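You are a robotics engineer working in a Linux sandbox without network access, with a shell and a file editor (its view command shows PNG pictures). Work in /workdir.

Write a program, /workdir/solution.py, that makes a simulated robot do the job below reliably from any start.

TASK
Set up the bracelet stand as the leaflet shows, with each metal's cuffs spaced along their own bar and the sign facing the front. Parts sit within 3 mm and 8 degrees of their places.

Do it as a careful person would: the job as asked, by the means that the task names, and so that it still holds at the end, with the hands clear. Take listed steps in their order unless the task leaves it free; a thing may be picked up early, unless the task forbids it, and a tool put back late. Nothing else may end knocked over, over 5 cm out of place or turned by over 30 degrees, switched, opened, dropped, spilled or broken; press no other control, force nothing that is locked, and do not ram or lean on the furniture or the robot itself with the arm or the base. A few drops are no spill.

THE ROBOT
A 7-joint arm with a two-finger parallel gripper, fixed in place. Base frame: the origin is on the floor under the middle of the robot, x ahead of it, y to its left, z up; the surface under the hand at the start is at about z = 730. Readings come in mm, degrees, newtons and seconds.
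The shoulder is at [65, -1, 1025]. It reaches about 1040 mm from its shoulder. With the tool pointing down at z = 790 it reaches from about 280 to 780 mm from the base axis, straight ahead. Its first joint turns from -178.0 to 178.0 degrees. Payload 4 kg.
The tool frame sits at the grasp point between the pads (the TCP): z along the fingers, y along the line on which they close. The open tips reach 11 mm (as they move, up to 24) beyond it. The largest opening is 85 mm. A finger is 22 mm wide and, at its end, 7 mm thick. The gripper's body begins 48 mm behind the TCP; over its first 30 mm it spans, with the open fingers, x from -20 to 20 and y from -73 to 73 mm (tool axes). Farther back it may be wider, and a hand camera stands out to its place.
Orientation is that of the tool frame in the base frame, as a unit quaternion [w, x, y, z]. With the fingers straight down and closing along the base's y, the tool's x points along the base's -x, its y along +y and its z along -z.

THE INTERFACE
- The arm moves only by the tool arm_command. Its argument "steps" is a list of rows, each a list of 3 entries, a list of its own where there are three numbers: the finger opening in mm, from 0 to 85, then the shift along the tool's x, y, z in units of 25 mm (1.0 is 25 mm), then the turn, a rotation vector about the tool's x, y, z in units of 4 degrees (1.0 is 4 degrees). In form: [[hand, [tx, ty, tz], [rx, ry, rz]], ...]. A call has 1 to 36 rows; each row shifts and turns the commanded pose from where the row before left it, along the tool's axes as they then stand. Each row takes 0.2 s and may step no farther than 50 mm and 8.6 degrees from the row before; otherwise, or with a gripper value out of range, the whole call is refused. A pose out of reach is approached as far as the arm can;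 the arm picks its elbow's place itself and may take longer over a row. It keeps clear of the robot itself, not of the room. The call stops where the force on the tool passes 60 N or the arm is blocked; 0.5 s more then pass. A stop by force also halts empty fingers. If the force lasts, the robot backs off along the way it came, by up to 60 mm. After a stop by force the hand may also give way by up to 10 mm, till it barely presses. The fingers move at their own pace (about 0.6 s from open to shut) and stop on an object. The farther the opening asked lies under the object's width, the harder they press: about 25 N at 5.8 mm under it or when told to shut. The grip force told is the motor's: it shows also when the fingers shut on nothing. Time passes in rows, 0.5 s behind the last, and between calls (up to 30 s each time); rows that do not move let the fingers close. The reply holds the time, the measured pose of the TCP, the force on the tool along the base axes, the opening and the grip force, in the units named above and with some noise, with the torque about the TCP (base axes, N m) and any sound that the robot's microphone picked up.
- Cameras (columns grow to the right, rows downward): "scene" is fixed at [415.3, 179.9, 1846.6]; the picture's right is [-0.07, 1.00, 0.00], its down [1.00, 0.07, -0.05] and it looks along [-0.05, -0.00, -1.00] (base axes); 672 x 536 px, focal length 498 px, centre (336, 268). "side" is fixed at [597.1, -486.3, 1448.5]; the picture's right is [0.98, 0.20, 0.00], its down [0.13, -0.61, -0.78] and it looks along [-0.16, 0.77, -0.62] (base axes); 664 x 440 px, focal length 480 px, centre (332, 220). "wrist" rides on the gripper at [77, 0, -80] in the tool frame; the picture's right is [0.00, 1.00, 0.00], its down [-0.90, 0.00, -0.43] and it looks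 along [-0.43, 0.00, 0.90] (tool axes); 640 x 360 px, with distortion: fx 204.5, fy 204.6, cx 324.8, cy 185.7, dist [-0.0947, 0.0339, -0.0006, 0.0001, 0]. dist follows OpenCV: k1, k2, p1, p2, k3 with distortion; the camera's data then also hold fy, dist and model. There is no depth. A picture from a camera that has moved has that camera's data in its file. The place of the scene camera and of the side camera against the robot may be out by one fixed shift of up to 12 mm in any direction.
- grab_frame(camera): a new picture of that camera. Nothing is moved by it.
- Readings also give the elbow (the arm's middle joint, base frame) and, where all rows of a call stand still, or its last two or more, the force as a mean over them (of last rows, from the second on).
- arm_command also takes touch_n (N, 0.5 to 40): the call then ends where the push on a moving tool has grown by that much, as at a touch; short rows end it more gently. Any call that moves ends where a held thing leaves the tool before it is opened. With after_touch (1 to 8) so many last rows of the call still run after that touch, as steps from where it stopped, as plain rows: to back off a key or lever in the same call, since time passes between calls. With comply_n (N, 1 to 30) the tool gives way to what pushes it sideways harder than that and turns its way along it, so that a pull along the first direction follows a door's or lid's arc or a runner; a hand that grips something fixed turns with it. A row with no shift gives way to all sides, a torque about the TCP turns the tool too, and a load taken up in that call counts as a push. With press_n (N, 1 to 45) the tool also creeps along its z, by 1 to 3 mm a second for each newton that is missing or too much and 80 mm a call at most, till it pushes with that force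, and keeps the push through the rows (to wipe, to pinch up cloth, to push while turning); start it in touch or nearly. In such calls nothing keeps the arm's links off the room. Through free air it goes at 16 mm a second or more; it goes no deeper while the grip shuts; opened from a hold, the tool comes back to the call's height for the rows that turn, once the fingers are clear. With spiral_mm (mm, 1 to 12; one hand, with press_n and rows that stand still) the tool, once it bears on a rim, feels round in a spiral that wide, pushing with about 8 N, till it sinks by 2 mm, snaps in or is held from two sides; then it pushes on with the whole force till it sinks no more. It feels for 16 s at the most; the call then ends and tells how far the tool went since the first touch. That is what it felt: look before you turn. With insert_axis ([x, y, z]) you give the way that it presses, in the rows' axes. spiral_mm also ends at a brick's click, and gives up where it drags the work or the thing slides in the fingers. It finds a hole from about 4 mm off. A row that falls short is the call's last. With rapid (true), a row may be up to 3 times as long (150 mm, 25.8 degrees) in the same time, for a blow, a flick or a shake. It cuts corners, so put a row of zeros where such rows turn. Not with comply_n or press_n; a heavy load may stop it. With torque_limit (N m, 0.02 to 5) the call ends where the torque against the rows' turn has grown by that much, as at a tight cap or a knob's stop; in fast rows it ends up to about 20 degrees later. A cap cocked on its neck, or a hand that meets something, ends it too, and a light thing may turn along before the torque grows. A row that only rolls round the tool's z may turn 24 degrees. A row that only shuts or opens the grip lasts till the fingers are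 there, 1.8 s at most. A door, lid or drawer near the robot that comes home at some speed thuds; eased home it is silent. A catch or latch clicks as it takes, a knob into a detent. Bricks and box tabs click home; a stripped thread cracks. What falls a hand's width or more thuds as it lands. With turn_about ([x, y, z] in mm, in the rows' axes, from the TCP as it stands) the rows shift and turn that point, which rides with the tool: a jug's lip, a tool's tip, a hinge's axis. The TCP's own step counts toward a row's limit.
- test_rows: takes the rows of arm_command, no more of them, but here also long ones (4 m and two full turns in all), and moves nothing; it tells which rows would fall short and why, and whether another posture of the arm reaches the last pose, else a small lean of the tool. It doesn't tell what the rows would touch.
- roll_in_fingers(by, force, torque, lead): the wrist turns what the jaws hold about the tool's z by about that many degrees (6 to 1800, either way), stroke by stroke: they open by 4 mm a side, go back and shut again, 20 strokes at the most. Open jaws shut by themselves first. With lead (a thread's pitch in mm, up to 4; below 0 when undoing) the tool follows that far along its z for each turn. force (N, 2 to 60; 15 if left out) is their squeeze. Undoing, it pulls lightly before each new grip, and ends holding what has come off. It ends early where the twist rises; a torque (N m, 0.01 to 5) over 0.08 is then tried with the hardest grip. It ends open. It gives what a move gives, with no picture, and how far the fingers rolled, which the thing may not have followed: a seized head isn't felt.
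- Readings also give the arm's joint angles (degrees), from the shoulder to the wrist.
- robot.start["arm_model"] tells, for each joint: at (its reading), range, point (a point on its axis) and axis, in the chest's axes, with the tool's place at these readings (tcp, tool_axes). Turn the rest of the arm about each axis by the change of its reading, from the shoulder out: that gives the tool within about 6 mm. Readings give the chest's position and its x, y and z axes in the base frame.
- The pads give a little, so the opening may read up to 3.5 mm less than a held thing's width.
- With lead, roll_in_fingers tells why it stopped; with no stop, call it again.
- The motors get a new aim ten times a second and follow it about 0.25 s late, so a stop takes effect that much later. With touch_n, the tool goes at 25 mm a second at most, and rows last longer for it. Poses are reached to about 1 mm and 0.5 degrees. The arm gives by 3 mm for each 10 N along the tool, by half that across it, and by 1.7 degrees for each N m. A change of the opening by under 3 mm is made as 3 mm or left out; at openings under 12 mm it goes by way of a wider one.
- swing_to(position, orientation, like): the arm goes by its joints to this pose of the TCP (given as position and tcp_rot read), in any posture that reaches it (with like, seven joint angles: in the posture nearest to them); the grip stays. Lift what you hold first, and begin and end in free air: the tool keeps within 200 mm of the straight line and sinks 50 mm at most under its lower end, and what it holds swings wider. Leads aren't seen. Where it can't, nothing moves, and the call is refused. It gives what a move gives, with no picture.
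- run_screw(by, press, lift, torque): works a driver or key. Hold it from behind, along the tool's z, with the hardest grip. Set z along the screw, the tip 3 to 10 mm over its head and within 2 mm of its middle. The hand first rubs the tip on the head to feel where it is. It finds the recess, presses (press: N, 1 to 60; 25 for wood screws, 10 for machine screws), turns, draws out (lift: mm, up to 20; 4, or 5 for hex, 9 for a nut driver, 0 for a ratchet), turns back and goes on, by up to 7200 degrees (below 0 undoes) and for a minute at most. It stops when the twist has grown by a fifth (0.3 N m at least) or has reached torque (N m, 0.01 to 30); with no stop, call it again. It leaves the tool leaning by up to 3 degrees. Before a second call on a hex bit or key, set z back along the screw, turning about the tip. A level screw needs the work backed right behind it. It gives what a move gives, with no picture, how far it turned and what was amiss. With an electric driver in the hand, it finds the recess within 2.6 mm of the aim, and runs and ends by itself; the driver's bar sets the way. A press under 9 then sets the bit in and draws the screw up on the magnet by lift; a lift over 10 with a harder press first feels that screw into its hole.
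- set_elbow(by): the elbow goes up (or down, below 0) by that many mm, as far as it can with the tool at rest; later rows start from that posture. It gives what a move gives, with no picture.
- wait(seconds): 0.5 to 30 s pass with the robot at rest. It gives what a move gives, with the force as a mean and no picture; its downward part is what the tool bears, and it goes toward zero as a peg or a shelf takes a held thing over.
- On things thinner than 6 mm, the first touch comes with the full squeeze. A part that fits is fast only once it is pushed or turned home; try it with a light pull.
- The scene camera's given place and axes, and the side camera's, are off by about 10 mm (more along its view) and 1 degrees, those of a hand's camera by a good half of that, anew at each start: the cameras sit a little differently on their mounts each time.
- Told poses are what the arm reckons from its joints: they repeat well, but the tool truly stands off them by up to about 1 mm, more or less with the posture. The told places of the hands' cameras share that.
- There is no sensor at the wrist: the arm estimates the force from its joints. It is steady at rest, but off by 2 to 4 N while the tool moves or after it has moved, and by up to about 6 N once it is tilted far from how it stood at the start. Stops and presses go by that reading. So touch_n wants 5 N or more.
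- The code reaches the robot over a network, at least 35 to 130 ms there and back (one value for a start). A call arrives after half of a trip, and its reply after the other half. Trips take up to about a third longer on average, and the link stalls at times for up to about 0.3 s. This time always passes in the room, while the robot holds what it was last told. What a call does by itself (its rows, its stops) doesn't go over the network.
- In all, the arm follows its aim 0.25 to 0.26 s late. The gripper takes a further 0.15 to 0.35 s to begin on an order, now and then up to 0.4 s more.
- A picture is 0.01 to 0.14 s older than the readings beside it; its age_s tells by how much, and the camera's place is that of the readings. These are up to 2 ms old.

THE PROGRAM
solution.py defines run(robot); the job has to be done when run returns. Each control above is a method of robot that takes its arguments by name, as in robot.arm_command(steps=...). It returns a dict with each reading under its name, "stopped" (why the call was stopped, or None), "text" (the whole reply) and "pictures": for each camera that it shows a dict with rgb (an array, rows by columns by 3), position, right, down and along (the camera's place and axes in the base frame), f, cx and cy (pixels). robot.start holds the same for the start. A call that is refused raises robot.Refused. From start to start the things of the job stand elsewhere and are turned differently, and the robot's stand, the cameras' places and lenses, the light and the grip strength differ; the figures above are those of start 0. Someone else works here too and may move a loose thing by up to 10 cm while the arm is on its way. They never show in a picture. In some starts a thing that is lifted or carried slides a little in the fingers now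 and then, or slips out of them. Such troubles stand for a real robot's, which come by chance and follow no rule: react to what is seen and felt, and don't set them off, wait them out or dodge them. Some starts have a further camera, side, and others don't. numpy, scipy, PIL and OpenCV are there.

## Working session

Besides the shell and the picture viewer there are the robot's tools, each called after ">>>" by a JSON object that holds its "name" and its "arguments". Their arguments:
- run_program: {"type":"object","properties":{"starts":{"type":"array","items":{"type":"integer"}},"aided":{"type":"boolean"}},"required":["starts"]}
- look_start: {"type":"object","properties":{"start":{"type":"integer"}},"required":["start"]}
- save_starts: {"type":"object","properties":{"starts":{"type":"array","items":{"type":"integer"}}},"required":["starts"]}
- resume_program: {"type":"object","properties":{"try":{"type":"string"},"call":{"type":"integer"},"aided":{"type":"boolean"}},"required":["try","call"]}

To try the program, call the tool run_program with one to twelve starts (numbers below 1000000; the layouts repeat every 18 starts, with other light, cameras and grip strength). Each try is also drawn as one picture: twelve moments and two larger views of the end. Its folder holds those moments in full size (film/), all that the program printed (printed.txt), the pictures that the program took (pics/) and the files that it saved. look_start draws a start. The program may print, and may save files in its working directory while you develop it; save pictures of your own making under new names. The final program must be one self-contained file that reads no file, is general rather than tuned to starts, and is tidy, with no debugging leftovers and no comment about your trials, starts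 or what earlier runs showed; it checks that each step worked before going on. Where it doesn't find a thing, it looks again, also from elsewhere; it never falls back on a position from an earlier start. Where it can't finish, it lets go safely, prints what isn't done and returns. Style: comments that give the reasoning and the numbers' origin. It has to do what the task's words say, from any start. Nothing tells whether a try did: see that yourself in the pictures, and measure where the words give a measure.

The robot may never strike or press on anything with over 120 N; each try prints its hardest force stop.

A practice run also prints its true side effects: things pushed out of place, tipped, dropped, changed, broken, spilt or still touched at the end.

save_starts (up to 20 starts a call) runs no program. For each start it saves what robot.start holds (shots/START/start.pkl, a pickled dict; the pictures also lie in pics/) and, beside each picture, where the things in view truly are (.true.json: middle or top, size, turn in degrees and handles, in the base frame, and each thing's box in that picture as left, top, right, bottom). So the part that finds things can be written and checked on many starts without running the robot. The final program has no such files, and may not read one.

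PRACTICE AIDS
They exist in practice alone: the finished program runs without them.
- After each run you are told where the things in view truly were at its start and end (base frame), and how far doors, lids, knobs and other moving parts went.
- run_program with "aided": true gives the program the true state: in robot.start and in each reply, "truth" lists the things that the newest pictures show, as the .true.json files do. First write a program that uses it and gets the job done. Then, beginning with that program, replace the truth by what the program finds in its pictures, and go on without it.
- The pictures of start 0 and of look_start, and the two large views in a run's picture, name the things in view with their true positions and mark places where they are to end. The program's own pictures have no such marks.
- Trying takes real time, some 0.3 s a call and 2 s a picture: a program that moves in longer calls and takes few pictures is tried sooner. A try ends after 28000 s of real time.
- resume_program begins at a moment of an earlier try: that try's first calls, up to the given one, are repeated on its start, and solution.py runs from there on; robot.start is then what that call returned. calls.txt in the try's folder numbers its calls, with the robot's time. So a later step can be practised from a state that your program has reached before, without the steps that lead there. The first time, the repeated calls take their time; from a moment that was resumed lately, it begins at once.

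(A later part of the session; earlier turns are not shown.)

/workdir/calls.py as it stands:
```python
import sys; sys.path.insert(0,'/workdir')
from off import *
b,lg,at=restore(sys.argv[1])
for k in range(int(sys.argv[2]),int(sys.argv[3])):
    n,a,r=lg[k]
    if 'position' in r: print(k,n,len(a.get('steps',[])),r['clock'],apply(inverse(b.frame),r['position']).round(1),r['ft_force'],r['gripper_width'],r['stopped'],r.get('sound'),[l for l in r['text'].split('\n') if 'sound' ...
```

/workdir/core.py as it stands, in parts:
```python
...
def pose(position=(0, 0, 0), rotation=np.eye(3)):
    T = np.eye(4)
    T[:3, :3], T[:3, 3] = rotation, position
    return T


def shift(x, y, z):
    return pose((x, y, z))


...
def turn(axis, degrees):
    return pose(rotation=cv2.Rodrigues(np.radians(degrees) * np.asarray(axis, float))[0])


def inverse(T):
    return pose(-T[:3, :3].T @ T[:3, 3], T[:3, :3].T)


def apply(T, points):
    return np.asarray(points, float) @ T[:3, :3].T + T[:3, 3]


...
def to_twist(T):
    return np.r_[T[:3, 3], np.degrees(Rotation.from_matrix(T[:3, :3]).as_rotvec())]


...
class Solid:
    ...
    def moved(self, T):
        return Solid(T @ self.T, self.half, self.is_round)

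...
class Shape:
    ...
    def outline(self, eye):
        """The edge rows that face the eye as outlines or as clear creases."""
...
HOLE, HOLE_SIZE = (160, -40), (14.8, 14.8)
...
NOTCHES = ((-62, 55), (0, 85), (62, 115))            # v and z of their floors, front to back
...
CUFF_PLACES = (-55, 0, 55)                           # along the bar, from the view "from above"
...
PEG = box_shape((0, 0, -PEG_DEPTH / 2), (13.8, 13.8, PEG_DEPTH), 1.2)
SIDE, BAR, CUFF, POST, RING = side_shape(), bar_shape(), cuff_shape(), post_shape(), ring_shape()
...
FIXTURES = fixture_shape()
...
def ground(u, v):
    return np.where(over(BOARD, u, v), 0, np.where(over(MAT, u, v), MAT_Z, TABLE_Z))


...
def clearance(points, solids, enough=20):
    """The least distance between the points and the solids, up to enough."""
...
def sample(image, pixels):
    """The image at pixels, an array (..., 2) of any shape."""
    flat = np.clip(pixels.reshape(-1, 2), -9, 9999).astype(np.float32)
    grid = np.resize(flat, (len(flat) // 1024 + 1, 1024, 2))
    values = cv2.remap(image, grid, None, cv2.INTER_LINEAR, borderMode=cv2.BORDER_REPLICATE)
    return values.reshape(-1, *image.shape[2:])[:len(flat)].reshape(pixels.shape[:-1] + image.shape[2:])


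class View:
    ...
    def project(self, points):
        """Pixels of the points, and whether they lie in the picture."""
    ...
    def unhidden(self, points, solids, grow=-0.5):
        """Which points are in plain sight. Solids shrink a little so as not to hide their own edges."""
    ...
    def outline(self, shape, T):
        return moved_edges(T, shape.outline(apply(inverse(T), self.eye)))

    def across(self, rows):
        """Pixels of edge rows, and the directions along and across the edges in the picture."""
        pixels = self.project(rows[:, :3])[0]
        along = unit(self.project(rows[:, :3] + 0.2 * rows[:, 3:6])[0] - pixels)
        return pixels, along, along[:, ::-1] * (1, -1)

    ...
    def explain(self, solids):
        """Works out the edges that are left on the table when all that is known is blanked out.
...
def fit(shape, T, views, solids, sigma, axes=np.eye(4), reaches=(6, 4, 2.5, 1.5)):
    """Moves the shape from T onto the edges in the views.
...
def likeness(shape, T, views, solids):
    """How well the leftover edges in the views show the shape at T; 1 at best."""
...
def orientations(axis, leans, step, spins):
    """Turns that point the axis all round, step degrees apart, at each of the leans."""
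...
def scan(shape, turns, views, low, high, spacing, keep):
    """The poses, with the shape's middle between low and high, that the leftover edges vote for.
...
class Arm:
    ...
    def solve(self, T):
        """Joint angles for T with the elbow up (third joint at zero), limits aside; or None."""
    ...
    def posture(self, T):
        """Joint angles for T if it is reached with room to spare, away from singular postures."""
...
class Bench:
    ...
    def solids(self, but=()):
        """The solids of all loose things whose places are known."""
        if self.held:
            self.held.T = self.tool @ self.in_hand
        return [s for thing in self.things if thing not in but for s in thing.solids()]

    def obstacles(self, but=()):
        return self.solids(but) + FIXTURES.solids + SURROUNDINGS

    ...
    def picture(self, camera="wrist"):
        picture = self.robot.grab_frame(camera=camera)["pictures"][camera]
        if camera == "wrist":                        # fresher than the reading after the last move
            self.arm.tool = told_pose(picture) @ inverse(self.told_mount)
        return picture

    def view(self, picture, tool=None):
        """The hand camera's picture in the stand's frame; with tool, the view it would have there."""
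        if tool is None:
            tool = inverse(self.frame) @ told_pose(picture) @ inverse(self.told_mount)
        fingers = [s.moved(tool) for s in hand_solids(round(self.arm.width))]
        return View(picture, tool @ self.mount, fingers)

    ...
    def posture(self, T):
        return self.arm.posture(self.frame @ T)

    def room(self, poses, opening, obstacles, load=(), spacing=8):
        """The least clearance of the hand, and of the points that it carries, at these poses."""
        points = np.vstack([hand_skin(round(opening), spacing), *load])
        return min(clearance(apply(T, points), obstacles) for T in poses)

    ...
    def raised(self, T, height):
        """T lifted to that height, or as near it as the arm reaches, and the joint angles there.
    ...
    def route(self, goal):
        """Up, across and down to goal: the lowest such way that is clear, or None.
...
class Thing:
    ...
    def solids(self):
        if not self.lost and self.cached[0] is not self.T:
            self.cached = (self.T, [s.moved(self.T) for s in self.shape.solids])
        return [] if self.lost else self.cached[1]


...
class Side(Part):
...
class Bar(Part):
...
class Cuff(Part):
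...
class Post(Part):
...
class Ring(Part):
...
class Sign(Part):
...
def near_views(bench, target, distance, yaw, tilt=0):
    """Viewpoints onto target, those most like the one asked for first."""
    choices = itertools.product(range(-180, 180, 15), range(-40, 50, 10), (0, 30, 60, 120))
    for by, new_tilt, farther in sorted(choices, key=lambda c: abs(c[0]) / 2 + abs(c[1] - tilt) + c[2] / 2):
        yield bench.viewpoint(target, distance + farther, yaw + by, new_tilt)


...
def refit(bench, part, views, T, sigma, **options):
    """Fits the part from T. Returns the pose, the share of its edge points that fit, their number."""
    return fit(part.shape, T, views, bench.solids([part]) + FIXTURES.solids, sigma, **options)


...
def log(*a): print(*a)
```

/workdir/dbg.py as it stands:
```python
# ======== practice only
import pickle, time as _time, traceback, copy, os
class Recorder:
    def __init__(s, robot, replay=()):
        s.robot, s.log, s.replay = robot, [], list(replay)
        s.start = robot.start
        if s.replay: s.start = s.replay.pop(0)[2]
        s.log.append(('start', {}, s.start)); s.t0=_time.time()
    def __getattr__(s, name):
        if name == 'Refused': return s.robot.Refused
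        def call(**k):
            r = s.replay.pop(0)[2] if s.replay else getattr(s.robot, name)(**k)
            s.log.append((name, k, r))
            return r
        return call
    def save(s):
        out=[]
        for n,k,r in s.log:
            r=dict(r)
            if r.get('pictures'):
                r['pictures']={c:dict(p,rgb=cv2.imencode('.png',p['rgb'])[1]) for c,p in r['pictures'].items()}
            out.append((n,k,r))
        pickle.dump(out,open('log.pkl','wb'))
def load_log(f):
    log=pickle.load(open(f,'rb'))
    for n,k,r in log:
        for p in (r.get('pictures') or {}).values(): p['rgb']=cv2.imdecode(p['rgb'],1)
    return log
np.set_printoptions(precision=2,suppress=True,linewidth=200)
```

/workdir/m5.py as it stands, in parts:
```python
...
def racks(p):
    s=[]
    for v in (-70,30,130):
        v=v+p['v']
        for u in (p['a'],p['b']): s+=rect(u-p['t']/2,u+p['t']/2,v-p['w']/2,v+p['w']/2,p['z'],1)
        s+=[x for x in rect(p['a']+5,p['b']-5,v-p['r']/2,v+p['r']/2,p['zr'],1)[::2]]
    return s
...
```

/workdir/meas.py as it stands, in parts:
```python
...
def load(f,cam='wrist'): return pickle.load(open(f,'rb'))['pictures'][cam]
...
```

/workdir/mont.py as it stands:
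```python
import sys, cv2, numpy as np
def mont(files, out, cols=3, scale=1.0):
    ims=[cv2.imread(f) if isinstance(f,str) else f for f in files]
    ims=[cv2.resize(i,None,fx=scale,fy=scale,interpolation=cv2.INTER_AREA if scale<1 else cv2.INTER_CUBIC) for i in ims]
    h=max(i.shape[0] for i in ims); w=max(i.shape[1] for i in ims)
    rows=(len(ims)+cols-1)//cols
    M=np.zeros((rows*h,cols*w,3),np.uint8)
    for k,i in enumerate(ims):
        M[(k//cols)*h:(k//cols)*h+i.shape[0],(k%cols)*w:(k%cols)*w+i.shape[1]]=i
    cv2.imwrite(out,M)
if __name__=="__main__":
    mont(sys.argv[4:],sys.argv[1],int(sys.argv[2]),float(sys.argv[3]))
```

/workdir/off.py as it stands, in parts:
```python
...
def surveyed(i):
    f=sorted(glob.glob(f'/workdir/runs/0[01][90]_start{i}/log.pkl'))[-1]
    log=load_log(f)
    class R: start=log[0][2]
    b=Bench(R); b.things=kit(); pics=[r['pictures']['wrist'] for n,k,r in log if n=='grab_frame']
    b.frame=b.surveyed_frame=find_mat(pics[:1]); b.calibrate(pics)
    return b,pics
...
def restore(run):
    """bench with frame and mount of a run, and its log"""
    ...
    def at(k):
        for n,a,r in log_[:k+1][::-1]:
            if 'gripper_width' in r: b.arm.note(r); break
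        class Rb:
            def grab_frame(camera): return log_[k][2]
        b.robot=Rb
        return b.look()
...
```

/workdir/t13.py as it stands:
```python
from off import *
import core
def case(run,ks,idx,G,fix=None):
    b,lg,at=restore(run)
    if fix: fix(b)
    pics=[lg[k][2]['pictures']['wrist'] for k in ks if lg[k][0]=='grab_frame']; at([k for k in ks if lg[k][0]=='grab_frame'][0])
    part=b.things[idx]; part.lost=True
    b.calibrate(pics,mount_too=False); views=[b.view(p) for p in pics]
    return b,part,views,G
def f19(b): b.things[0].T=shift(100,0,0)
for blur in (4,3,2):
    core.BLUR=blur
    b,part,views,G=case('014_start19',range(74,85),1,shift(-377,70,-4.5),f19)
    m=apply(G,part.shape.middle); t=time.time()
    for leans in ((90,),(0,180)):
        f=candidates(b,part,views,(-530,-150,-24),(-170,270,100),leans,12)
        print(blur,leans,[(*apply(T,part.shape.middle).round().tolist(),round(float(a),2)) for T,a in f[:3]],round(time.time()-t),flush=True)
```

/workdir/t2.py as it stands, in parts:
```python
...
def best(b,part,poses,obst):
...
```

View /workdir/v/pic.png

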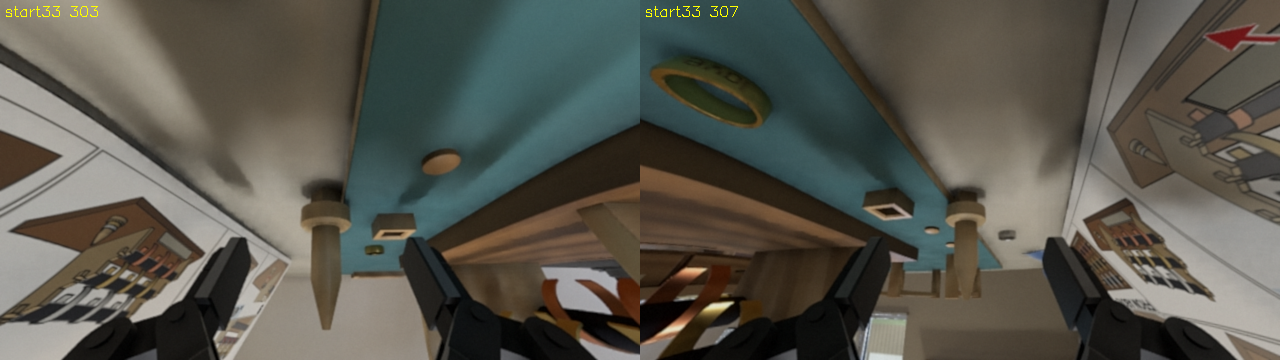

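```bash
cd /workdir && grep -l "peg" runs/*/log.txt | while read f; do echo $f $(grep -m1 peg $f | sed 's/np.float64//g' | cut -c1-40); done; ls runs | tail -40 | tr '\n' ' '; ls shots | tr '\n' ' '; python3 -c "
import json
for i in range(18):
    d=json.load(open(f'/workdir/shots/{i}/pics/000_scene.true.json')) if 1 else 0
    t=d if isinstance(d,list) else d.get('things',d)
    print(i,[(x.get('middle'),x.get('turn')) for x in t if 'post' in str(x.get('name',x))][:1])
" 2>&1 | tail -20
```

```text
runs/011_start7/log.txt [271] peg 2 0.7275862068965517 [((84.8),
runs/012_start1/log.txt [259] peg 2 0.7 [((88.7), (0.36), 73), (
runs/012_start5/log.txt [257] peg 2 0.6832740213523132 [((77.5),
runs/012_start9/log.txt [263] peg 2 0.6289752650176679 [((83.9),
runs/014_start22/log.txt [289] peg 2 0.63 [((19.3), (0.21), 78)
runs/015_start31/log.txt [330] peg 2 0.67 [((62.7), (0.38), 79)
runs/015_start32/log.txt [299] peg 2 0.64 [((52.7), (0.47), 88)
runs/015_start33/log.txt [307] peg 2 0.66 [((57.9), (0.51), 79)
runs/015_start34/log.txt [375] peg 2 0.66 [((75.0), (0.37), 78)
009_start4 009_start5 009_start6 009_start7 009_start8 009_start9 010_start13 010_start14 010_start15 010_start16 010_start17 010_start2 011_start0 011_start7 012_start1 012_start2 012_start3 012_start4 012_start5 012_start6 012_start7 012_start9 013_start0 013_start1 013_start10 013_start13 013_start16 013_start4 014_start19 014_start22 014_start23 014_start24 014_start26 014_start27 014_start29 014_start30 015_start31 015_start32 015_start33 015_start34 0 1 10 11 12 13 14 15 16 17 2 3 4 5 6 7 8 9 0 [(None, None)]
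1 [(None, None)]
2 [(None, None)]
3 [(None, None)]
4 [(None, None)]
5 [(None, None)]
6 [(None, None)]
7 [(None, None)]
8 [(None, None)]
9 [(None, None)]
10 [(None, None)]
11 [(None, None)]
12 [(None, None)]
13 [(None, None)]
14 [(None, None)]
15 [(None, None)]
16 [(None, None)]
17 [(None, None)]
```

```bash
cd /workdir && python3 -c "
import json
d=json.load(open('/workdir/shots/1/pics/000_scene.true.json')); print(str(d)[-700:])
"; head -c 600 runs/012_start1/log.txt; ls runs/012_start1
```

```text
 294, 474, 315]}, {'name': 'aluminium cuff', 'centre': [762.0, 18.0, 776.0], 'size': [13.0, 58.0, 54.0], 'yaw': -45.0, 'tilt': 0, 'foot_top_z': [749.0, 803.0], 'box': [448, 354, 471, 375]}, {'name': 'aluminium cuff', 'centre': [657.0, -19.0, 776.0], 'size': [13.0, 58.0, 54.0], 'yaw': -45.0, 'tilt': 0, 'foot_top_z': [749.0, 803.0], 'box': [400, 366, 423, 388]}, {'name': 'shop sign', 'centre': [230.0, 363.0, 760.0], 'size': [140.0, 6.0, 42.0], 'yaw': -45.0, 'tilt': 0, 'foot_top_z': [739.0, 781.0], 'box': [225, 181, 263, 229]}, {'name': 'ring post', 'centre': [375.0, 148.0, 767.0], 'size': [29.0, 29.0, 75.0], 'yaw': -104.0, 'tilt': 0, 'foot_top_z': [730.0, 805.0], 'box': [287, 289, 301, 303]}]}
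[18] survey 0.9632288946910357 [469.04 266.84 757.73   0.05   0.11 -45.02] [-2.05  6.1   0.2   0.38  0.25  0.3 ]
[20] side room 4.8 at [-328.56   70.23   -5.38   -0.02    0.08   -0.06] moved [ 0.58  0.49 -0.6  -0.01 -0.36 -0.08] 0.91
[22]   down False [-0.26  0.13 -0.46 -0.14  0.15  0.41] [-3.2, 0.6, 0.2] [71.7, 43.2, 4.3, 80.2, 1.6, 47.6, -25.2]
[24]   in hand [-0.92  1.25  0.47  0.42 -0.47  0.08] 0.94 125 8.8
[27]   in hand [-0.76  1.09  0.37  0.4  -0.48  0.14] 0.89 121 8.8
[29]   seat 0 False [0.35 0.16 1.03] [-2.9, 0.8, 1.7] [19.2, 34.9, -0.9, 96.2, -6.2, 40.2, 29.7]
[32]   placed [ 0.26  calls.txt
film
film.png
log.pkl
log.txt
pics
printed.txt
solution.py
```

```bash
cd /workdir && cat > t15.py <<'E'
from off import *
import json,re
def truth(i):
    for f in glob.glob(f'/workdir/shots/{i%18}/pics/*.true.json'):
        d=json.load(open(f)); t=d if isinstance(d,list) else [v for v in d.values() if isinstance(v,list) and v and isinstance(v[0],dict)][0]
        for x in t:
            if x['name']=='ring post': return x
cases=[]
for f in sorted(glob.glob('runs/*/log.txt')):
    l=[x for x in open(f) if ' peg ' in x]
    if not l: continue
    run=f.split('/')[1]; k=int(l[0][1:l[0].index(']')]); b,lg,at=restore(run)
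    ks=[j for j in range(k+1) if lg[j][0]=='grab_frame'][-2:]
    t=truth(int(run.split('start')[1])); 
    c=apply(inverse(b.frame),t['centre']); c[2]=ground(*c[:2])+13
    yaw=t['yaw']-to_twist(b.frame)[5]
    post=Post('p',pose(c)@turn(Z,yaw)); b.things=[post]
    views=[at(j) for j in ks]
    T,share,_=refit(b,post,views,post.T,post.play)
    print(run,c.round(1),T[:3,3].round(1),round(yaw%90),round(share,2))
    cases.append((run,views,pose(T[:3,3])@turn(Z,yaw),yaw%90))
pickle.dump(cases,open('v/pegs.pkl','wb'))
ims=[]
for run,views,T,yaw in cases:
    for v in views:
        p=v.project(apply(T,[(0,0,-4)]))[0][0]
        im=cv2.getRectSubPix(v.picture['rgb'][...,::-1].copy(),(60,44),tuple(map(float,p)))
        im=cv2.resize(np.clip(im*1.8,0,255).astype(np.uint8),None,fx=5,fy=5,interpolation=cv2.INTER_CUBIC)
        rows=v.outline(PEG,T); rows=rows[v.unhidden(rows[:,:3],[s.moved(T) for s in POST.solids]+FIXTURES.solids)]
        for x,y in (v.project(rows[:,:3])[0]-p+(29.5,21.5)+0.5)*5: cv2.circle(im,(int(x),int(y)),1,(255,0,255),-1)
        cv2.putText(im,run[-7:],(2,14),0,0.5,(0,255,255),1); ims.append(im)
mont(ims,'v/pic.png',6)
E
OMP_NUM_THREADS=1 python3 t15.py
```

```text
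011_start7 [-135.5  221.9  -14. ] [-134.5  222.   -13.8] 49 0.68
012_start1 [  17.6 -150.5  -14. ] [  19.8 -151.7  -13.6] 31 0.62
012_start5 [-15.9 168.9  -5. ] [-15.9 169.   -5.2] 76 0.78
012_start9 [-129.   235.7  -14. ] [-128.9  235.5  -13.7] 65 0.73
014_start22 [ 176.9 -152.6  -14. ] [ 176.6 -153.1  -14. ] 49 0.74
015_start31 [ 80.  164.1  -5. ] [ 80.  164.   -4.9] 81 0.75
015_start32 [215.9 226.6 -14. ] [217.  226.6 -13.7] 5 0.76
015_start33 [ 62.5 201.3 -14. ] [ 62.1 200.7 -14. ] 57 0.68
015_start34 [ 119.2 -150.8  -14. ] [ 119.  -151.1  -14. ] 47 0.71
```

View /workdir/v/pic.png

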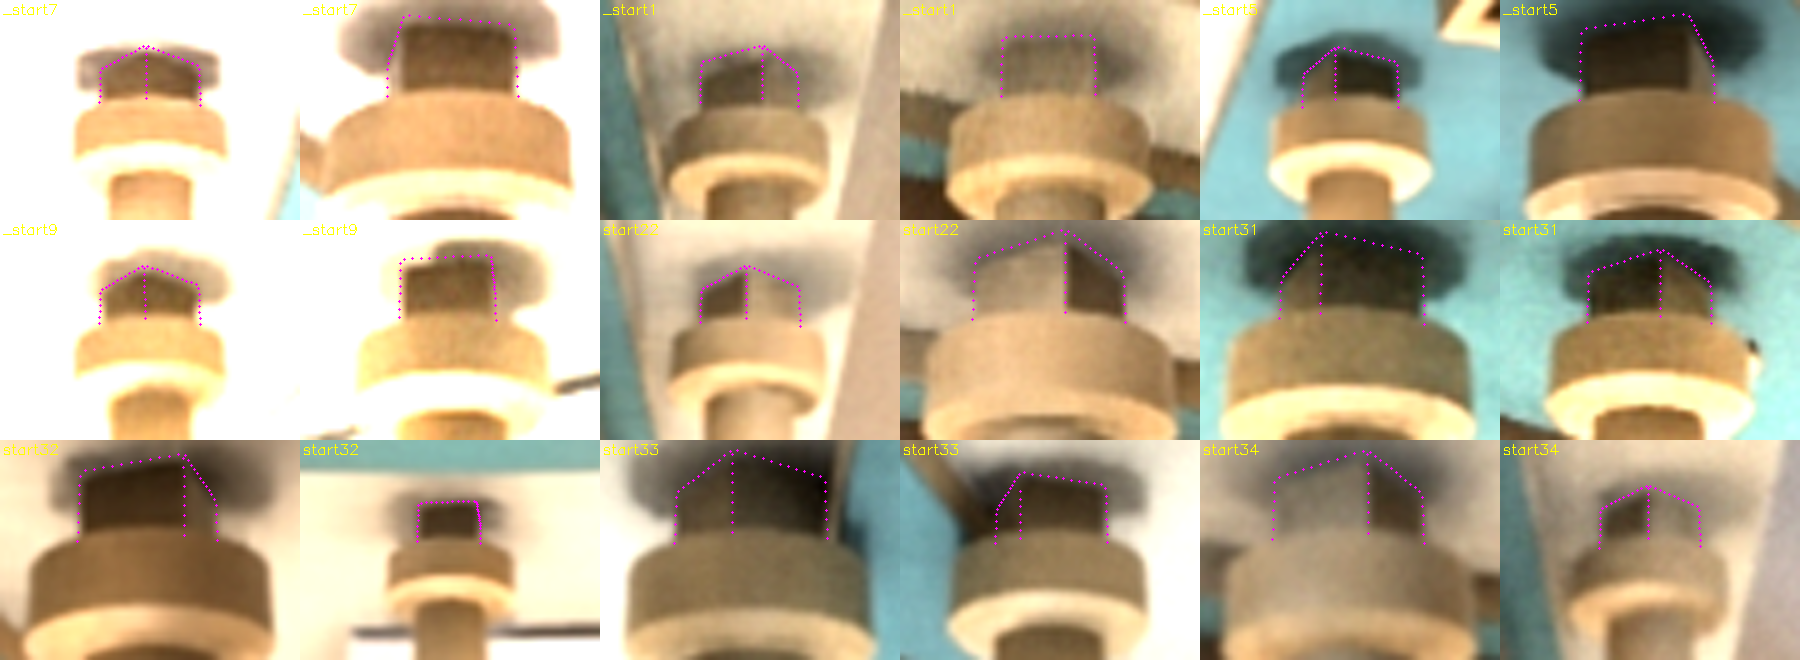

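```bash
cd /workdir && cat > t16.py <<'E'
from off import *
cases=pickle.load(open('v/pegs.pkl','rb'))
def contrast(view,rows,h=0.75):
    pixels,along,normal=view.across(rows)
    a,b=(np.log(sample(view.image,pixels+s*h*normal)+10) for s in (1,-1))
    return np.linalg.norm(a-b,axis=1)
for run,views,T,yaw in cases:
    T0=pose(T[:3,3]); others=[s.moved(T0) for s in POST.solids[1:]]+FIXTURES.solids
    out=[]
    for power,base in ((1,0),(0.5,0),(0.5,0.25),(1,0.08)):
      S=np.zeros((2,90))
      for j,v in enumerate(views):
        for a in range(90):
            rows=v.outline(PEG,T0@turn(Z,a)); rows=rows[v.unhidden(rows[:,:3],others+[PEG.solids[0].moved(T0@turn(Z,a))])]
            c=contrast(v,rows)
            S[j,a]=(c**power-base).sum()
      e=lambda s:(int(s.argmax())-round(yaw)+45)%90-45
      out.append((e(S.sum(0)),e(S[0]),e(S[1])))
    fits=[fit(PEG,T0@turn(Z,a),views,others,(0.2,0.2,0.2,0.1,0.1,6),reaches=(2.5,1.5,1.5)) for a in range(0,90,10)]
    f=max(fits,key=lambda r:r[1]*r[2])
    print(run,out,'count',round((to_twist(f[0])[5]-yaw+45)%90-45,1))
E
OMP_NUM_THREADS=1 python3 t16.py
```

```text
011_start7 [(3, -14, 32), (-7, -19, 33), (2, -14, 1), (3, -14, 2)] count -0.4
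012_start1 [(1, -3, 1), (1, -3, 17), (1, -3, 1), (1, -3, 1)] count 1.0
012_start5 [(3, 0, 3), (3, 0, 3), (3, 0, 3), (3, 0, 3)] count 0.9
012_start9 [(-10, -21, -9), (-24, -21, -34), (-8, -21, -8), (-10, -21, -9)] count 1.0
014_start22 [(0, 3, -2), (-2, 3, -2), (-1, 3, -2), (0, 3, -2)] count -0.2
015_start31 [(1, 2, 1), (1, 2, 1), (1, 2, 1), (1, 2, 1)] count 0.6
015_start32 [(-1, -1, -3), (-1, 0, 13), (-1, 0, -3), (-1, -1, -3)] count 0.0
015_start33 [(0, 0, 0), (-1, 0, -1), (0, 0, 0), (0, 0, 0)] count -0.5
015_start34 [(-1, -2, 2), (-1, -3, 0), (-1, -2, 2), (-1, -2, 2)] count 0.4
```

```bash
cd /workdir && cat > t17.py <<'E'
from off import *
def stand(b):
    sides=[Side('s',shift(u,0,0)) for u in (100,-100)]
    bars=[Bar('b',shift(0,v,f+6)) for v,f in NOTCHES]
    cuffs=[Cuff('c',shift(u,v,f+18+1.8-29)) for v,f in NOTCHES for u in CUFF_PLACES]
    b.things=sides+bars+cuffs+[Post('post',shift(*HOLE,0)),Ring('ring',shift(*HOLE,14))]
if __name__=='__main__':
  for run,a,z in (('015_start34',408,418),('015_start33',398,407)):
    b,lg,at=restore(run); stand(b)
    views=[at(k) for k in range(a,z) if lg[k][0]=='grab_frame']
    print(run,len(views))
    for p in b.things:
        T,share,seen=refit(b,p,views,p.T,(2,2,2,4,4,4))
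        print(p.name,p.T[:3,3].round(),to_twist(inverse(p.T)@T),round(share,2),seen)
E
OMP_NUM_THREADS=1 python3 t17.py; grep -E "plan|in hand|seat|slid|inspect| at " runs/015_start34/log.txt | sed -n '/aluminium cuff/,/copper cuff/p' | cut -c1-110 | sed -n '9,32p'
```

```text
015_start34 4
s [100.   0.   0.] [ 0.23  0.39  1.24  0.08 -0.13 -0.14] 0.82 973
s [-100.    0.    0.] [ 0.51  0.31  1.21 -0.02 -0.08 -0.24] 0.72 504
b [  0. -62.  61.] [-0.96  0.38  0.43 -0.43 -0.02 -0.15] 0.75 455
b [ 0.  0. 91.] [ 0.11  0.31  0.45 -2.13  0.02  0.02] 0.77 449
b [  0.  62. 121.] [-0.67  0.39  0.74 -1.12  0.29 -0.14] 0.8 289
c [-55. -62.  46.] [ 1.66 -0.53  1.41  1.22 -3.92 -0.33] 0.63 235
c [  0. -62.  46.] [ 0.63 -0.66  1.33  0.8  -0.54  0.  ] 0.68 298
c [ 55. -62.  46.] [-0.23 -0.1   1.1   0.73 -0.1  -0.08] 0.72 269
c [-55.   0.  76.] [-0.51 -2.26  0.35  1.41 -2.25  0.19] 0.54 240
c [ 0.  0. 76.] [ 0.6  -1.46  1.07 -2.52 -0.48 -0.33] 0.67 279
c [55.  0. 76.] [-0.47  0.53  1.37  0.07  0.21  0.01] 0.74 244
c [-55.  62. 106.] [-0.13  1.25  0.27  1.78 -1.26  0.16] 0.66 164
c [  0.  62. 106.] [-0.1  -2.4   0.82  2.32 -0.57 -0.24] 0.66 241
c [ 55.  62. 106.] [-0.03 -0.02  0.81 -0.95 -1.32  0.17] 0.72 290
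post [160. -40.   0.] [ 0.73  1.79  0.36  1.52 -0.31  0.22] 0.76 423
ring [160. -40.  14.] [ 0.25  1.26 -6.15 -0.13  0.86 -0.  ] 0.67 135
015_start33 4
s [100.   0.   0.] [ 0.09  0.45  1.35 -0.01 -0.   -0.08] 0.8 995
s [-100.    0.    0.] [ 0.1   0.07  1.15 -0.15 -0.12 -0.11] 0.7 579
b [  0. -62.  61.] [-0.86  0.71  0.46 -1.58  0.02 -0.07] 0.8 454
b [ 0.  0. 91.] [-0.14  0.22  0.58 -1.24  0.01 -0.04] 0.75 465
b [  0.  62. 121.] [-0.04  0.37  0.81 -1.1   0.18  0.04] 0.8 357
c [-55. -62.  46.] [ 1.45  0.41  0.88  2.02 -3.98 -1.06] 0.73 231
c [  0. -62.  46.] [ 1.48 -0.05  1.37 -6.66 -0.46  0.05] 0.79 300
c [ 55. -62.  46.] [-0.28  0.94  1.38 -0.19  0.18  0.29] 0.76 287
c [-55.   0.  76.] [-0.55  0.56  0.4  -0.68 -1.24 -0.8 ] 0.56 239
c [ 0.  0. 76.] [ 0.37 -0.03  1.31  0.26 -0.35 -0.28] 0.7 302
c [55.  0. 76.] [ 0.5   0.4   1.65 -1.32  0.23 -0.25] 0.83 273
c [-55.  62. 106.] [ 0.12 -1.22 -0.31  0.97 -2.99  2.19] 0.69 235
c [  0.  62. 106.] [ 0.59  0.02  0.83  0.8  -0.68 -0.07] 0.74 250
c [ 55.  62. 106.] [-0.19  0.14  0.84  1.   -1.13  0.94] 0.67 274
post [160. -40.   0.] [-0.32  0.1   0.36 -0.06  0.12  0.23] 0.75 422
ring [160. -40.  14.] [-0.6  -0.1  -6.07  1.19  1.28 -0.  ] 0.69 141
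[224] plan aluminium cuff 4.4 13 1 [  0.   62.  105.8   0.    0.    0. ]
[227] aluminium cuff at [382.67  29.97  17.36   0.     0.99  -0.68] moved [-0.5  -0.02  0.03 -0.    1.34  0.07
[231]   in hand [ 0.15  0.03  0.27  0.02  2.26 -0.01] 0.87 46 12.9
[233]   in hand [ 0.11  0.14  1.69 -0.    1.19  0.08] 0.86 49 12.9
[233]   slid [-0.03  0.11  1.41 -0.02 -1.06  0.09]
[236]   in hand [ 0.19  0.    0.42  0.03  3.27 -0.03] 0.9 48 12.9
[238]   seat 0 False [-0.24 -0.93  1.44] [0.7, -1.9, 1.2] [-14.4, 24.4, -1.3, 109.2, 0.5, 45.2, 13.3]
[241]   inspect aluminium cuff [-0.98 -2.29  0.24 -0.03  1.45 -0.42] 1.0 61 557.0
[241] plan aluminium cuff 4.3 13 1 [ 55.   62.  105.8   0.    0.    0. ]
[244] aluminium cuff at [286.6  130.06  17.27   0.19   0.8   -0.44] moved [-0.36 -0.01  0.02  0.    1.32 -0.51
[248]   in hand [ 0.01  0.07 -0.02  0.02  1.41 -0.  ] 0.94 49 12.9
[250]   in hand [0.11 0.06 0.25 0.02 1.13 0.01] 0.96 48 12.9
[253]   in hand [ 0.01  0.06 -2.27  0.01  1.53 -0.01] 0.71 49 12.9
[253]   slid [-0.   -0.   -2.25 -0.01  0.12 -0.  ]
[255]   seat 0 False [-0.12  0.4   2.29] [2.7, -1.6, 3.6] [-20.9, 26.8, -0.4, 105.4, 0.2, 47.7, 20.5]
[258]   inspect aluminium cuff [-0.77 -0.41  0.18 -0.22  1.24 -0.38] 1.0 59 584.0
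[258] plan brass cuff 4.6 13 1 [-55.    0.   75.8   0.    0.    0. ]
[260] brass cuff at [382.76 -69.93  16.89  -0.04   0.73  -0.58] moved [-0.2  -0.03 -0.03  0.01  1.19 -0.32] 0.
[264]   in hand [ 0.    0.37 -0.41 -0.01  0.21  0.31] 0.98 42 12.9
[266]   in hand [-0.01  0.35 -0.64  0.    0.39  0.31] 0.98 42 12.9
[270]   in hand [ 0.07  0.34 -0.62  0.04  1.7   0.24] 0.83 48 12.9
[272]   seat 0 False [-0.29  0.55 -0.02] [0.6, 0.9, 1.6] [-10.5, 22.0, -5.1, 122.9, 3.4, 35.1, 3.0]
[275]   inspect brass cuff [-0.91 -2.31  0.12  0.23  1.41 -0.63] 0.8 61 611.5
[275] plan brass cuff 4.7 13 1 [ 0.   0.  75.8  0.   0.   0. ]
```

```bash
cd /workdir && cat > t18.py <<'E'
import re,sys,glob,numpy as np
np.set_printoptions(precision=1,suppress=True,linewidth=200)
rows=[]
def vec(l,n=0): return np.array([float(x) for x in re.findall(r'\[([-\d\. e+]+)\]',l)[1+n].split()])
for f in sorted(sum((glob.glob(f'runs/{a}*/log.txt') for a in sys.argv[1:]),[])):
    L=open(f).read().split('\n')
    for k,l in enumerate(L):
        if 'inspect' in l and 'cuff' in l:
            j=max(i for i in range(k) if 'plan' in L[i]); seg=L[j:k]
            ih=[vec(s) for s in seg if 'in hand' in s]; seat=[s for s in seg if 'seat' in s][-1]
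            rows.append(np.r_[vec(l)[:2],vec(seat),ih[0][[0,2,4]],ih[-1][[0,2,4]],sum('slid' in s for s in seg)])
r=np.array(rows); print(r[np.argsort(r[:,1])]); print(r.mean(0),r.std(0)); print(np.corrcoef(r.T)[:2])
E
python3 t18.py 015
```

```text
[[-0.9 -2.3 -0.3  0.6 -0.   0.  -0.4  0.2  0.1 -0.6  1.7  0. ]
 [-1.  -2.3 -0.2 -0.9  1.4  0.1  0.3  2.3  0.2  0.4  3.3  1. ]
 [-0.4 -2.1  0.3 -0.5 -0.9  0.1 -0.3  0.2  0.1 -0.8  0.7  0. ]
 [-0.2 -1.8 -0.7  0.8  0.2  0.1  0.8  0.9  0.1  0.3  1.4  0. ]
 [-0.6 -1.8  0.1 -0.   0.1 -0.  -0.2  0.  -0.  -0.3 -0.1  0. ]
 [-0.1 -1.3 -0.8  0.7  0.8  0.1 -0.1  1.4  0.1  1.2  1.8  0. ]
 [-0.  -1.2  0.3  0.5  0.2 -0.  -0.5 -0.3 -0.1 -0.1  2.4  1. ]
 [ 0.7 -1.1  0.6  0.4 -0.6  0.1 -0.1  1.4  0.1 -0.4  2.   0. ]
 [-0.  -1.   0.   0.1 -0.8 -0.  -1.   0.1 -0.  -1.2 -0.1  0. ]
 [ 0.  -0.9  0.4  0.2  0.2 -0.1 -0.6 -0.9  0.  -0.3 -0.2  0. ]
 [ 0.3 -0.8  0.4  0.3 -0.5 -0.  -0.4 -0.1  0.  -0.8  0.8  0. ]
 [ 0.5 -0.8  0.3  0.1  0.2 -0.1 -0.1 -1.2 -0.1 -0.3 -0.5  0. ]
 [ 0.8 -0.8  0.3  0.5 -0.2  0.  -0.3  0.6  0.1 -0.2  1.8  0. ]
 [-0.5 -0.7  0.1 -0.6  0.5 -0.1 -0.5 -0.9  0.  -0.7  0.9  1. ]
 [ 0.4 -0.6  0.5  0.5  0.2 -0.1 -0.4 -1.1  0.1 -0.7 -0.9  0. ]
 [ 0.1 -0.6  0.1  0.5 -0.7 -0.  -0.3 -0.4 -0.  -0.6  0.2  0. ]
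 [ 0.7 -0.5  0.7  0.9  3.1  0.2  0.2  2.5  0.2 -2.7  4.1  1. ]
 [-0.3 -0.5 -0.4  1.   0.5 -0.  -0.3  0.1  0.  -0.2  0.5  0. ]
 [ 0.8 -0.4  0.7  1.5 -0.7 -0.1 -1.5 -1.9 -0.1 -1.2 -1.5  0. ]
 [-0.8 -0.4 -0.1  0.4  2.3  0.  -0.   1.4  0.  -2.3  1.5  1. ]
 [-0.1 -0.4 -0.2 -0.2 -0.5  0.  -0.3  0.7  0.  -0.5  1.2  0. ]
 [ 1.  -0.4  0.9 -0.4  0.6 -0.  -0.1 -0.3  0.1 -0.2  1.6  1. ]
 [-0.5 -0.3 -0.1  0.3 -0.2  0.   0.2  0.2  0.  -0.   0.1  0. ]
 [ 1.4 -0.2  0.4  0.7  0.3  0.   0.5  0.3  0.1  0.6  0.9  0. ]
 [ 0.1 -0.2  0.4 -0.3 -0.1  0.  -0.4 -0.8  0.  -0.6  0.5  0. ]
 [ 0.5 -0.1  0.3  0.4  0.4  0.  -0.1  0.3  0.  -0.3  0.3  0. ]
 [-0.3 -0.1  0.3  1.1  0.3 -0.  -0.1 -0.3  0.  -0.3  0.5  0. ]
 [ 0.9 -0.1  0.6  0.3 -0.2 -0.1 -0.7 -1.1 -0.  -0.7  0.2  0. ]
 [ 0.6  0.   0.5 -0.4  1.1  0.2  0.5  2.7  0.3  0.6  4.   0. ]
 [-1.2  0.1  0.7  0.2 -1.3  0.7 -4.2  0.1  0.  -3.5  2.4  1. ]
 [-0.4  0.1 -0.2 -0.2  0.   0.   0.2  0.7  0.1 -0.4  1.2  0. ]
 [-0.   0.3  0.3 -0.2 -0.4  0.1  0.2  1.8  0.1  0.1  2.   0. ]
 [ 0.3  0.4  0.1 -0.1 -0.4 -0.  -0.8 -0.2  0.  -0.5  1.1  0. ]
 [ 0.5  0.5  0.2  0.4  0.2  0.  -0.3  0.3  0.1 -0.3  1.9  0. ]
 [ 0.6  0.6  0.1  0.1 -0.2 -0.  -0.1 -0.4 -0.  -0.1 -0.1  0. ]
 [ 0.5  0.6  0.2  0.3  0.9  0.1  0.1  1.1 -0.2 -2.6  0.5  1. ]]
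[ 0.1 -0.6  0.2  0.2  0.2  0.  -0.3  0.3  0.  -0.6  1.1  0.2] [0.6 0.8 0.4 0.5 0.8 0.1 0.8 1.1 0.1 0.9 1.2 0.4]
[[ 1.   0.4  0.5  0.3  0.  -0.4  0.3 -0.1 -0.   0.2 -0.1 -0.2]
 [ 0.4  1.   0.4  0.1 -0.   0.1 -0.1 -0.1 -0.2 -0.2 -0.1 -0. ]]
```

```bash
cd /workdir && cat > t19.py <<'E'
from t17 import *
ims=[]
for run,ks in (('015_start34',[407]),('015_start33',[397,401]),('015_start31',[347,366,385]),('015_start32',[354,372])):
    b,lg,at=restore(run); stand(b)
    for k in ks:
        v=at(k); p=v.project(np.array([[*HOLE,20.]]))[0][0]
        im=cv2.getRectSubPix(v.picture['rgb'][...,::-1].copy(),(70,70),tuple(map(float,p)))
        im=cv2.resize(im,None,fx=6,fy=6,interpolation=cv2.INTER_CUBIC)
        T=shift(*HOLE,14); rows=v.outline(RING,T); rows=rows[v.unhidden(rows[:,:3],b.solids())]
        for x,y in (v.project(rows[:,:3])[0]-p+34.5+0.5)*6: cv2.circle(im,(int(x),int(y)),1,(255,0,255),-1)
        cv2.putText(im,run[-7:]+' '+str(k),(2,14),0,0.5,(0,255,255),1); ims.append(im)
mont(ims,'v/pic.png',4)
E
OMP_NUM_THREADS=1 python3 t19.py
```

```text
(no output)
```

View /workdir/v/pic.png

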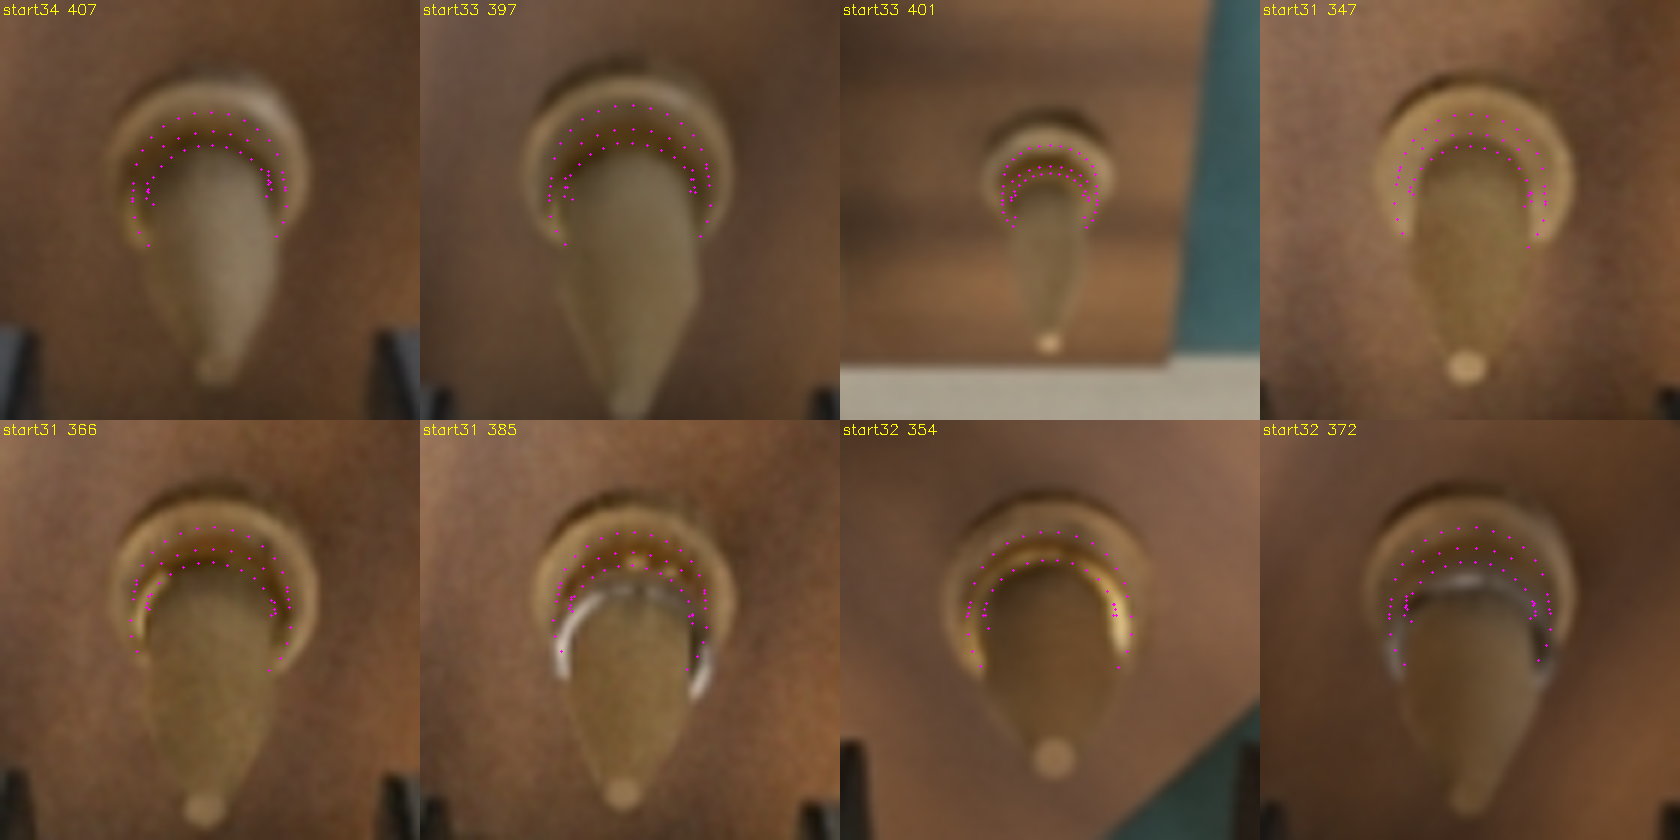

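```bash
cd /workdir && cat > t20.py <<'E'
from off import *
b,lg,at=restore('015_start34'); at(69)
print(to_twist(b.tool), b.arm.reading['joint angles'], b.posture(b.tool), b.arm.solve(b.arm.tool))
for h in (100,150,200,250,300,400):
    a,j=b.raised(b.tool,h); print(h,a[:3,3],j, b.room([a],85,b.obstacles()))
T=next(T for T in near_views(b,np.array([215,197,-22.]),135,90,-15) if b.posture(T) is not None)
print(to_twist(T),b.route(T) is not None)
E
OMP_NUM_THREADS=1 python3 t20.py; python3 calls.py 015_start34 60 74
```

```text
[-395.3  -107.61   27.26 -170.73   45.68   14.93] [63.5, 33.2, 20.7, 126.4, -48.6, 18.0, -121.0] [  48.14   32.22    0.    125.89   -9.91   12.26 -158.58] [  48.14   32.22    0.    125.89   -9.91   12.26 -158.58]
100 [-395.3  -107.61   27.26] [  48.14   32.22    0.    125.89   -9.91   12.26 -158.58] 20
150 [-395.3  -107.61   30.  ] [  48.14   31.79    0.    125.8    -9.51   12.77 -158.98] 20
200 [-395.3  -107.61   35.  ] [  48.14   31.02    0.    125.61   -8.87   13.72 -159.64] 20
250 [-395.3  -107.61   27.26] [  48.14   32.22    0.    125.89   -9.91   12.26 -158.58] 20
300 [-395.3  -107.61   30.  ] [  48.14   31.79    0.    125.8    -9.51   12.77 -158.98] 20
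400 [-395.3  -107.61   27.26] [  48.14   32.22    0.    125.89   -9.91   12.26 -158.58] 20
[216.6  174.05  26.34 122.05 122.05 -10.68] False
61 arm_command 18 180.9 [-371.9 -141.9   25.6] [0.8, -2.2, -0.2] 85.0 None None []
63 arm_command 2 182.2 [-372.  -141.6   56.5] [1.6, -1.0, -1.9] 85.0 None None []
64 arm_command 20 186.8 [-360.8 -109.1   55.2] [0.7, -0.4, 2.5] 85.0 None None []
65 arm_command 2 187.7 [-360.4 -109.    29.4] [1.0, -1.5, 2.3] 85.0 None None []
67 arm_command 36 195.7 [-395.5 -107.7   26.6] [0.1, 0.6, 2.7] 85.0 None None []
68 arm_command 1 196.5 [-395.3 -107.1   26.8] [0.6, -0.1, 2.3] 85.0 None None []
70 arm_command 28 232.7 [-205.4   36.6  415.9] [1.9, 0.6, -0.2] 85.0 None None []
71 arm_command 8 234.9 [-206.5   35.8  152.4] [2.0, -1.2, 3.2] 85.0 None None []
73 arm_command 12 238.0 [-85.2 132.  149.2] [0.9, 0.1, 1.5] 85.0 None None []
```

```bash
cd /workdir && cat > t21.py <<'E'
from off import *
import core
exec(open('t13.py').read().split('for blur')[0])
b,part,views,G=case('014_start19',range(74,85),1,shift(-377,70,-4.5),f19)
shape=part.shape; others=b.solids([part])+FIXTURES.solids[2:]
t=time.time()
for v in views: v.explain(others)
print('explain',time.time()-t)
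turns=orientations(part.axis,(90,),np.degrees(15/shape.radius),part.spins); print(len(turns),shape.radius,shape.middle)
t=time.time(); found=scan(shape,turns,views,(-530,-150,-24),(-170,270,100),5,12); print('scan',time.time()-t)
print('true',apply(G,shape.middle),likeness(shape,G,views,others),clearance(apply(G,shape.edges[:,:3]),b.obstacles([part])))
for T in found:
    t=time.time()
    T2=refit(b,part,views,T,(4,4,4,10,10,10),axes=pose(shape.middle),reaches=(8,5,2,1.5))[0]
    print(apply(T,shape.middle),to_twist(T)[3:],apply(T2,shape.middle),round(likeness(shape,T2,views,others),2),round(clearance(apply(T2,shape.edges[:,:3]),b.obstacles([part])),1),round(time.time()-t,1))
E
OMP_NUM_THREADS=1 python3 t21.py
```

```text
explain 0.3011329174041748
2820 111.32525544547383 [ 0.    0.   58.25]
scan 164.7118284702301
true [-377.     70.     53.75] 0.5059217914196255 -4.050000000000001
[-210.    0.  -24.] [  4.41 131.82 118.69] [-218.17    2.85  -16.56] 0.09 -19.9 0.1
[-210.   25.  -24.] [  4.41 131.82 118.69] [-208.78   26.54  -11.84] 0.06 -19.9 0.1
[-285.   25.   41.] [  4.41 131.82 118.69] [-283.62   26.21   40.51] 0.11 -17.9 0.1
[-210.  -15.  -24.] [  4.41 131.82 118.69] [-214.59  -19.33  -19.38] 0.1 -19.9 0.1
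[-240.   45.   11.] [174.   0.   0.] [-235.35   48.39    8.58] 0.11 -19.9 0.1
[-285.    5.   41.] [  4.41 131.82 118.69] [-285.64    5.49   43.36] 0.07 -15.3 0.1
[-240.   30.   11.] [174.   0.   0.] [-236.53   35.54   10.36] 0.1 -20.0 0.1
[-245.   15.   16.] [174.   0.   0.] [-240.98   14.96   19.21] 0.08 -19.8 0.1
[-240.   60.   11.] [174.   0.   0.] [-236.49   62.92    7.53] 0.09 -20.0 0.1
[-210.  -30.  -24.] [  4.41 131.82 118.69] [-209.58  -23.12  -13.68] 0.04 -19.9 0.1
[-240.   10.    1.] [  4.41 131.82 118.69] [-240.28   12.49    5.61] 0.07 -19.9 0.1
[-195.   35.  -24.] [179.6  -12.02   0.  ] [-200.42   37.04  -25.56] 0.06 -20.0 0.1
```

```bash
cd /workdir && free -m | head -2; cat > t22.py <<'E'
from off import *
ims=[]
for run in ('015_start31','015_start32','015_start33','015_start34'):
    b,lg,at=restore(run); T=Sign.racks[0]; best={1:[], -1:[]}
    for k in range(min(len(lg),392)):
        if lg[k][0]=='grab_frame' and 'wrist' in lg[k][2]['pictures']:
            v=b.view(lg[k][2]['pictures']['wrist']); m=apply(T,(0,0,25)); d=v.eye-m; s=int(np.sign(d[1]))
            if v.project(apply(T,[(70,0,21),(-70,0,21)]))[1].all(): best[s].append((abs(d[1])/np.linalg.norm(d)**2,k,v))
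    for s in (-1,1):
        if not best[s]: ims.append(np.zeros((168,560,3),np.uint8)); continue
        q,k,v=max(best[s],key=lambda r:r[0])
        x,z=np.meshgrid(np.arange(-70,70,.25)*-s,np.arange(42,0,-.25))
        im=sample(v.image,v.project(apply(T,np.dstack([x,np.full_like(x,3*s),z])))[0])[...,::-1].clip(0,255).astype(np.uint8).copy()
        cv2.putText(im,f'{run[-2:]} {k} {s} {(v.eye-m).round()}',(2,160),0,0.5,(0,255,255),1); ims.append(im)
mont(ims,'v/pic.png',2)
E
OMP_NUM_THREADS=1 python3 t22.py
```

```text
               total        used        free      shared  buff/cache   available
Mem:            3984         339        3499          13         371        3645
```

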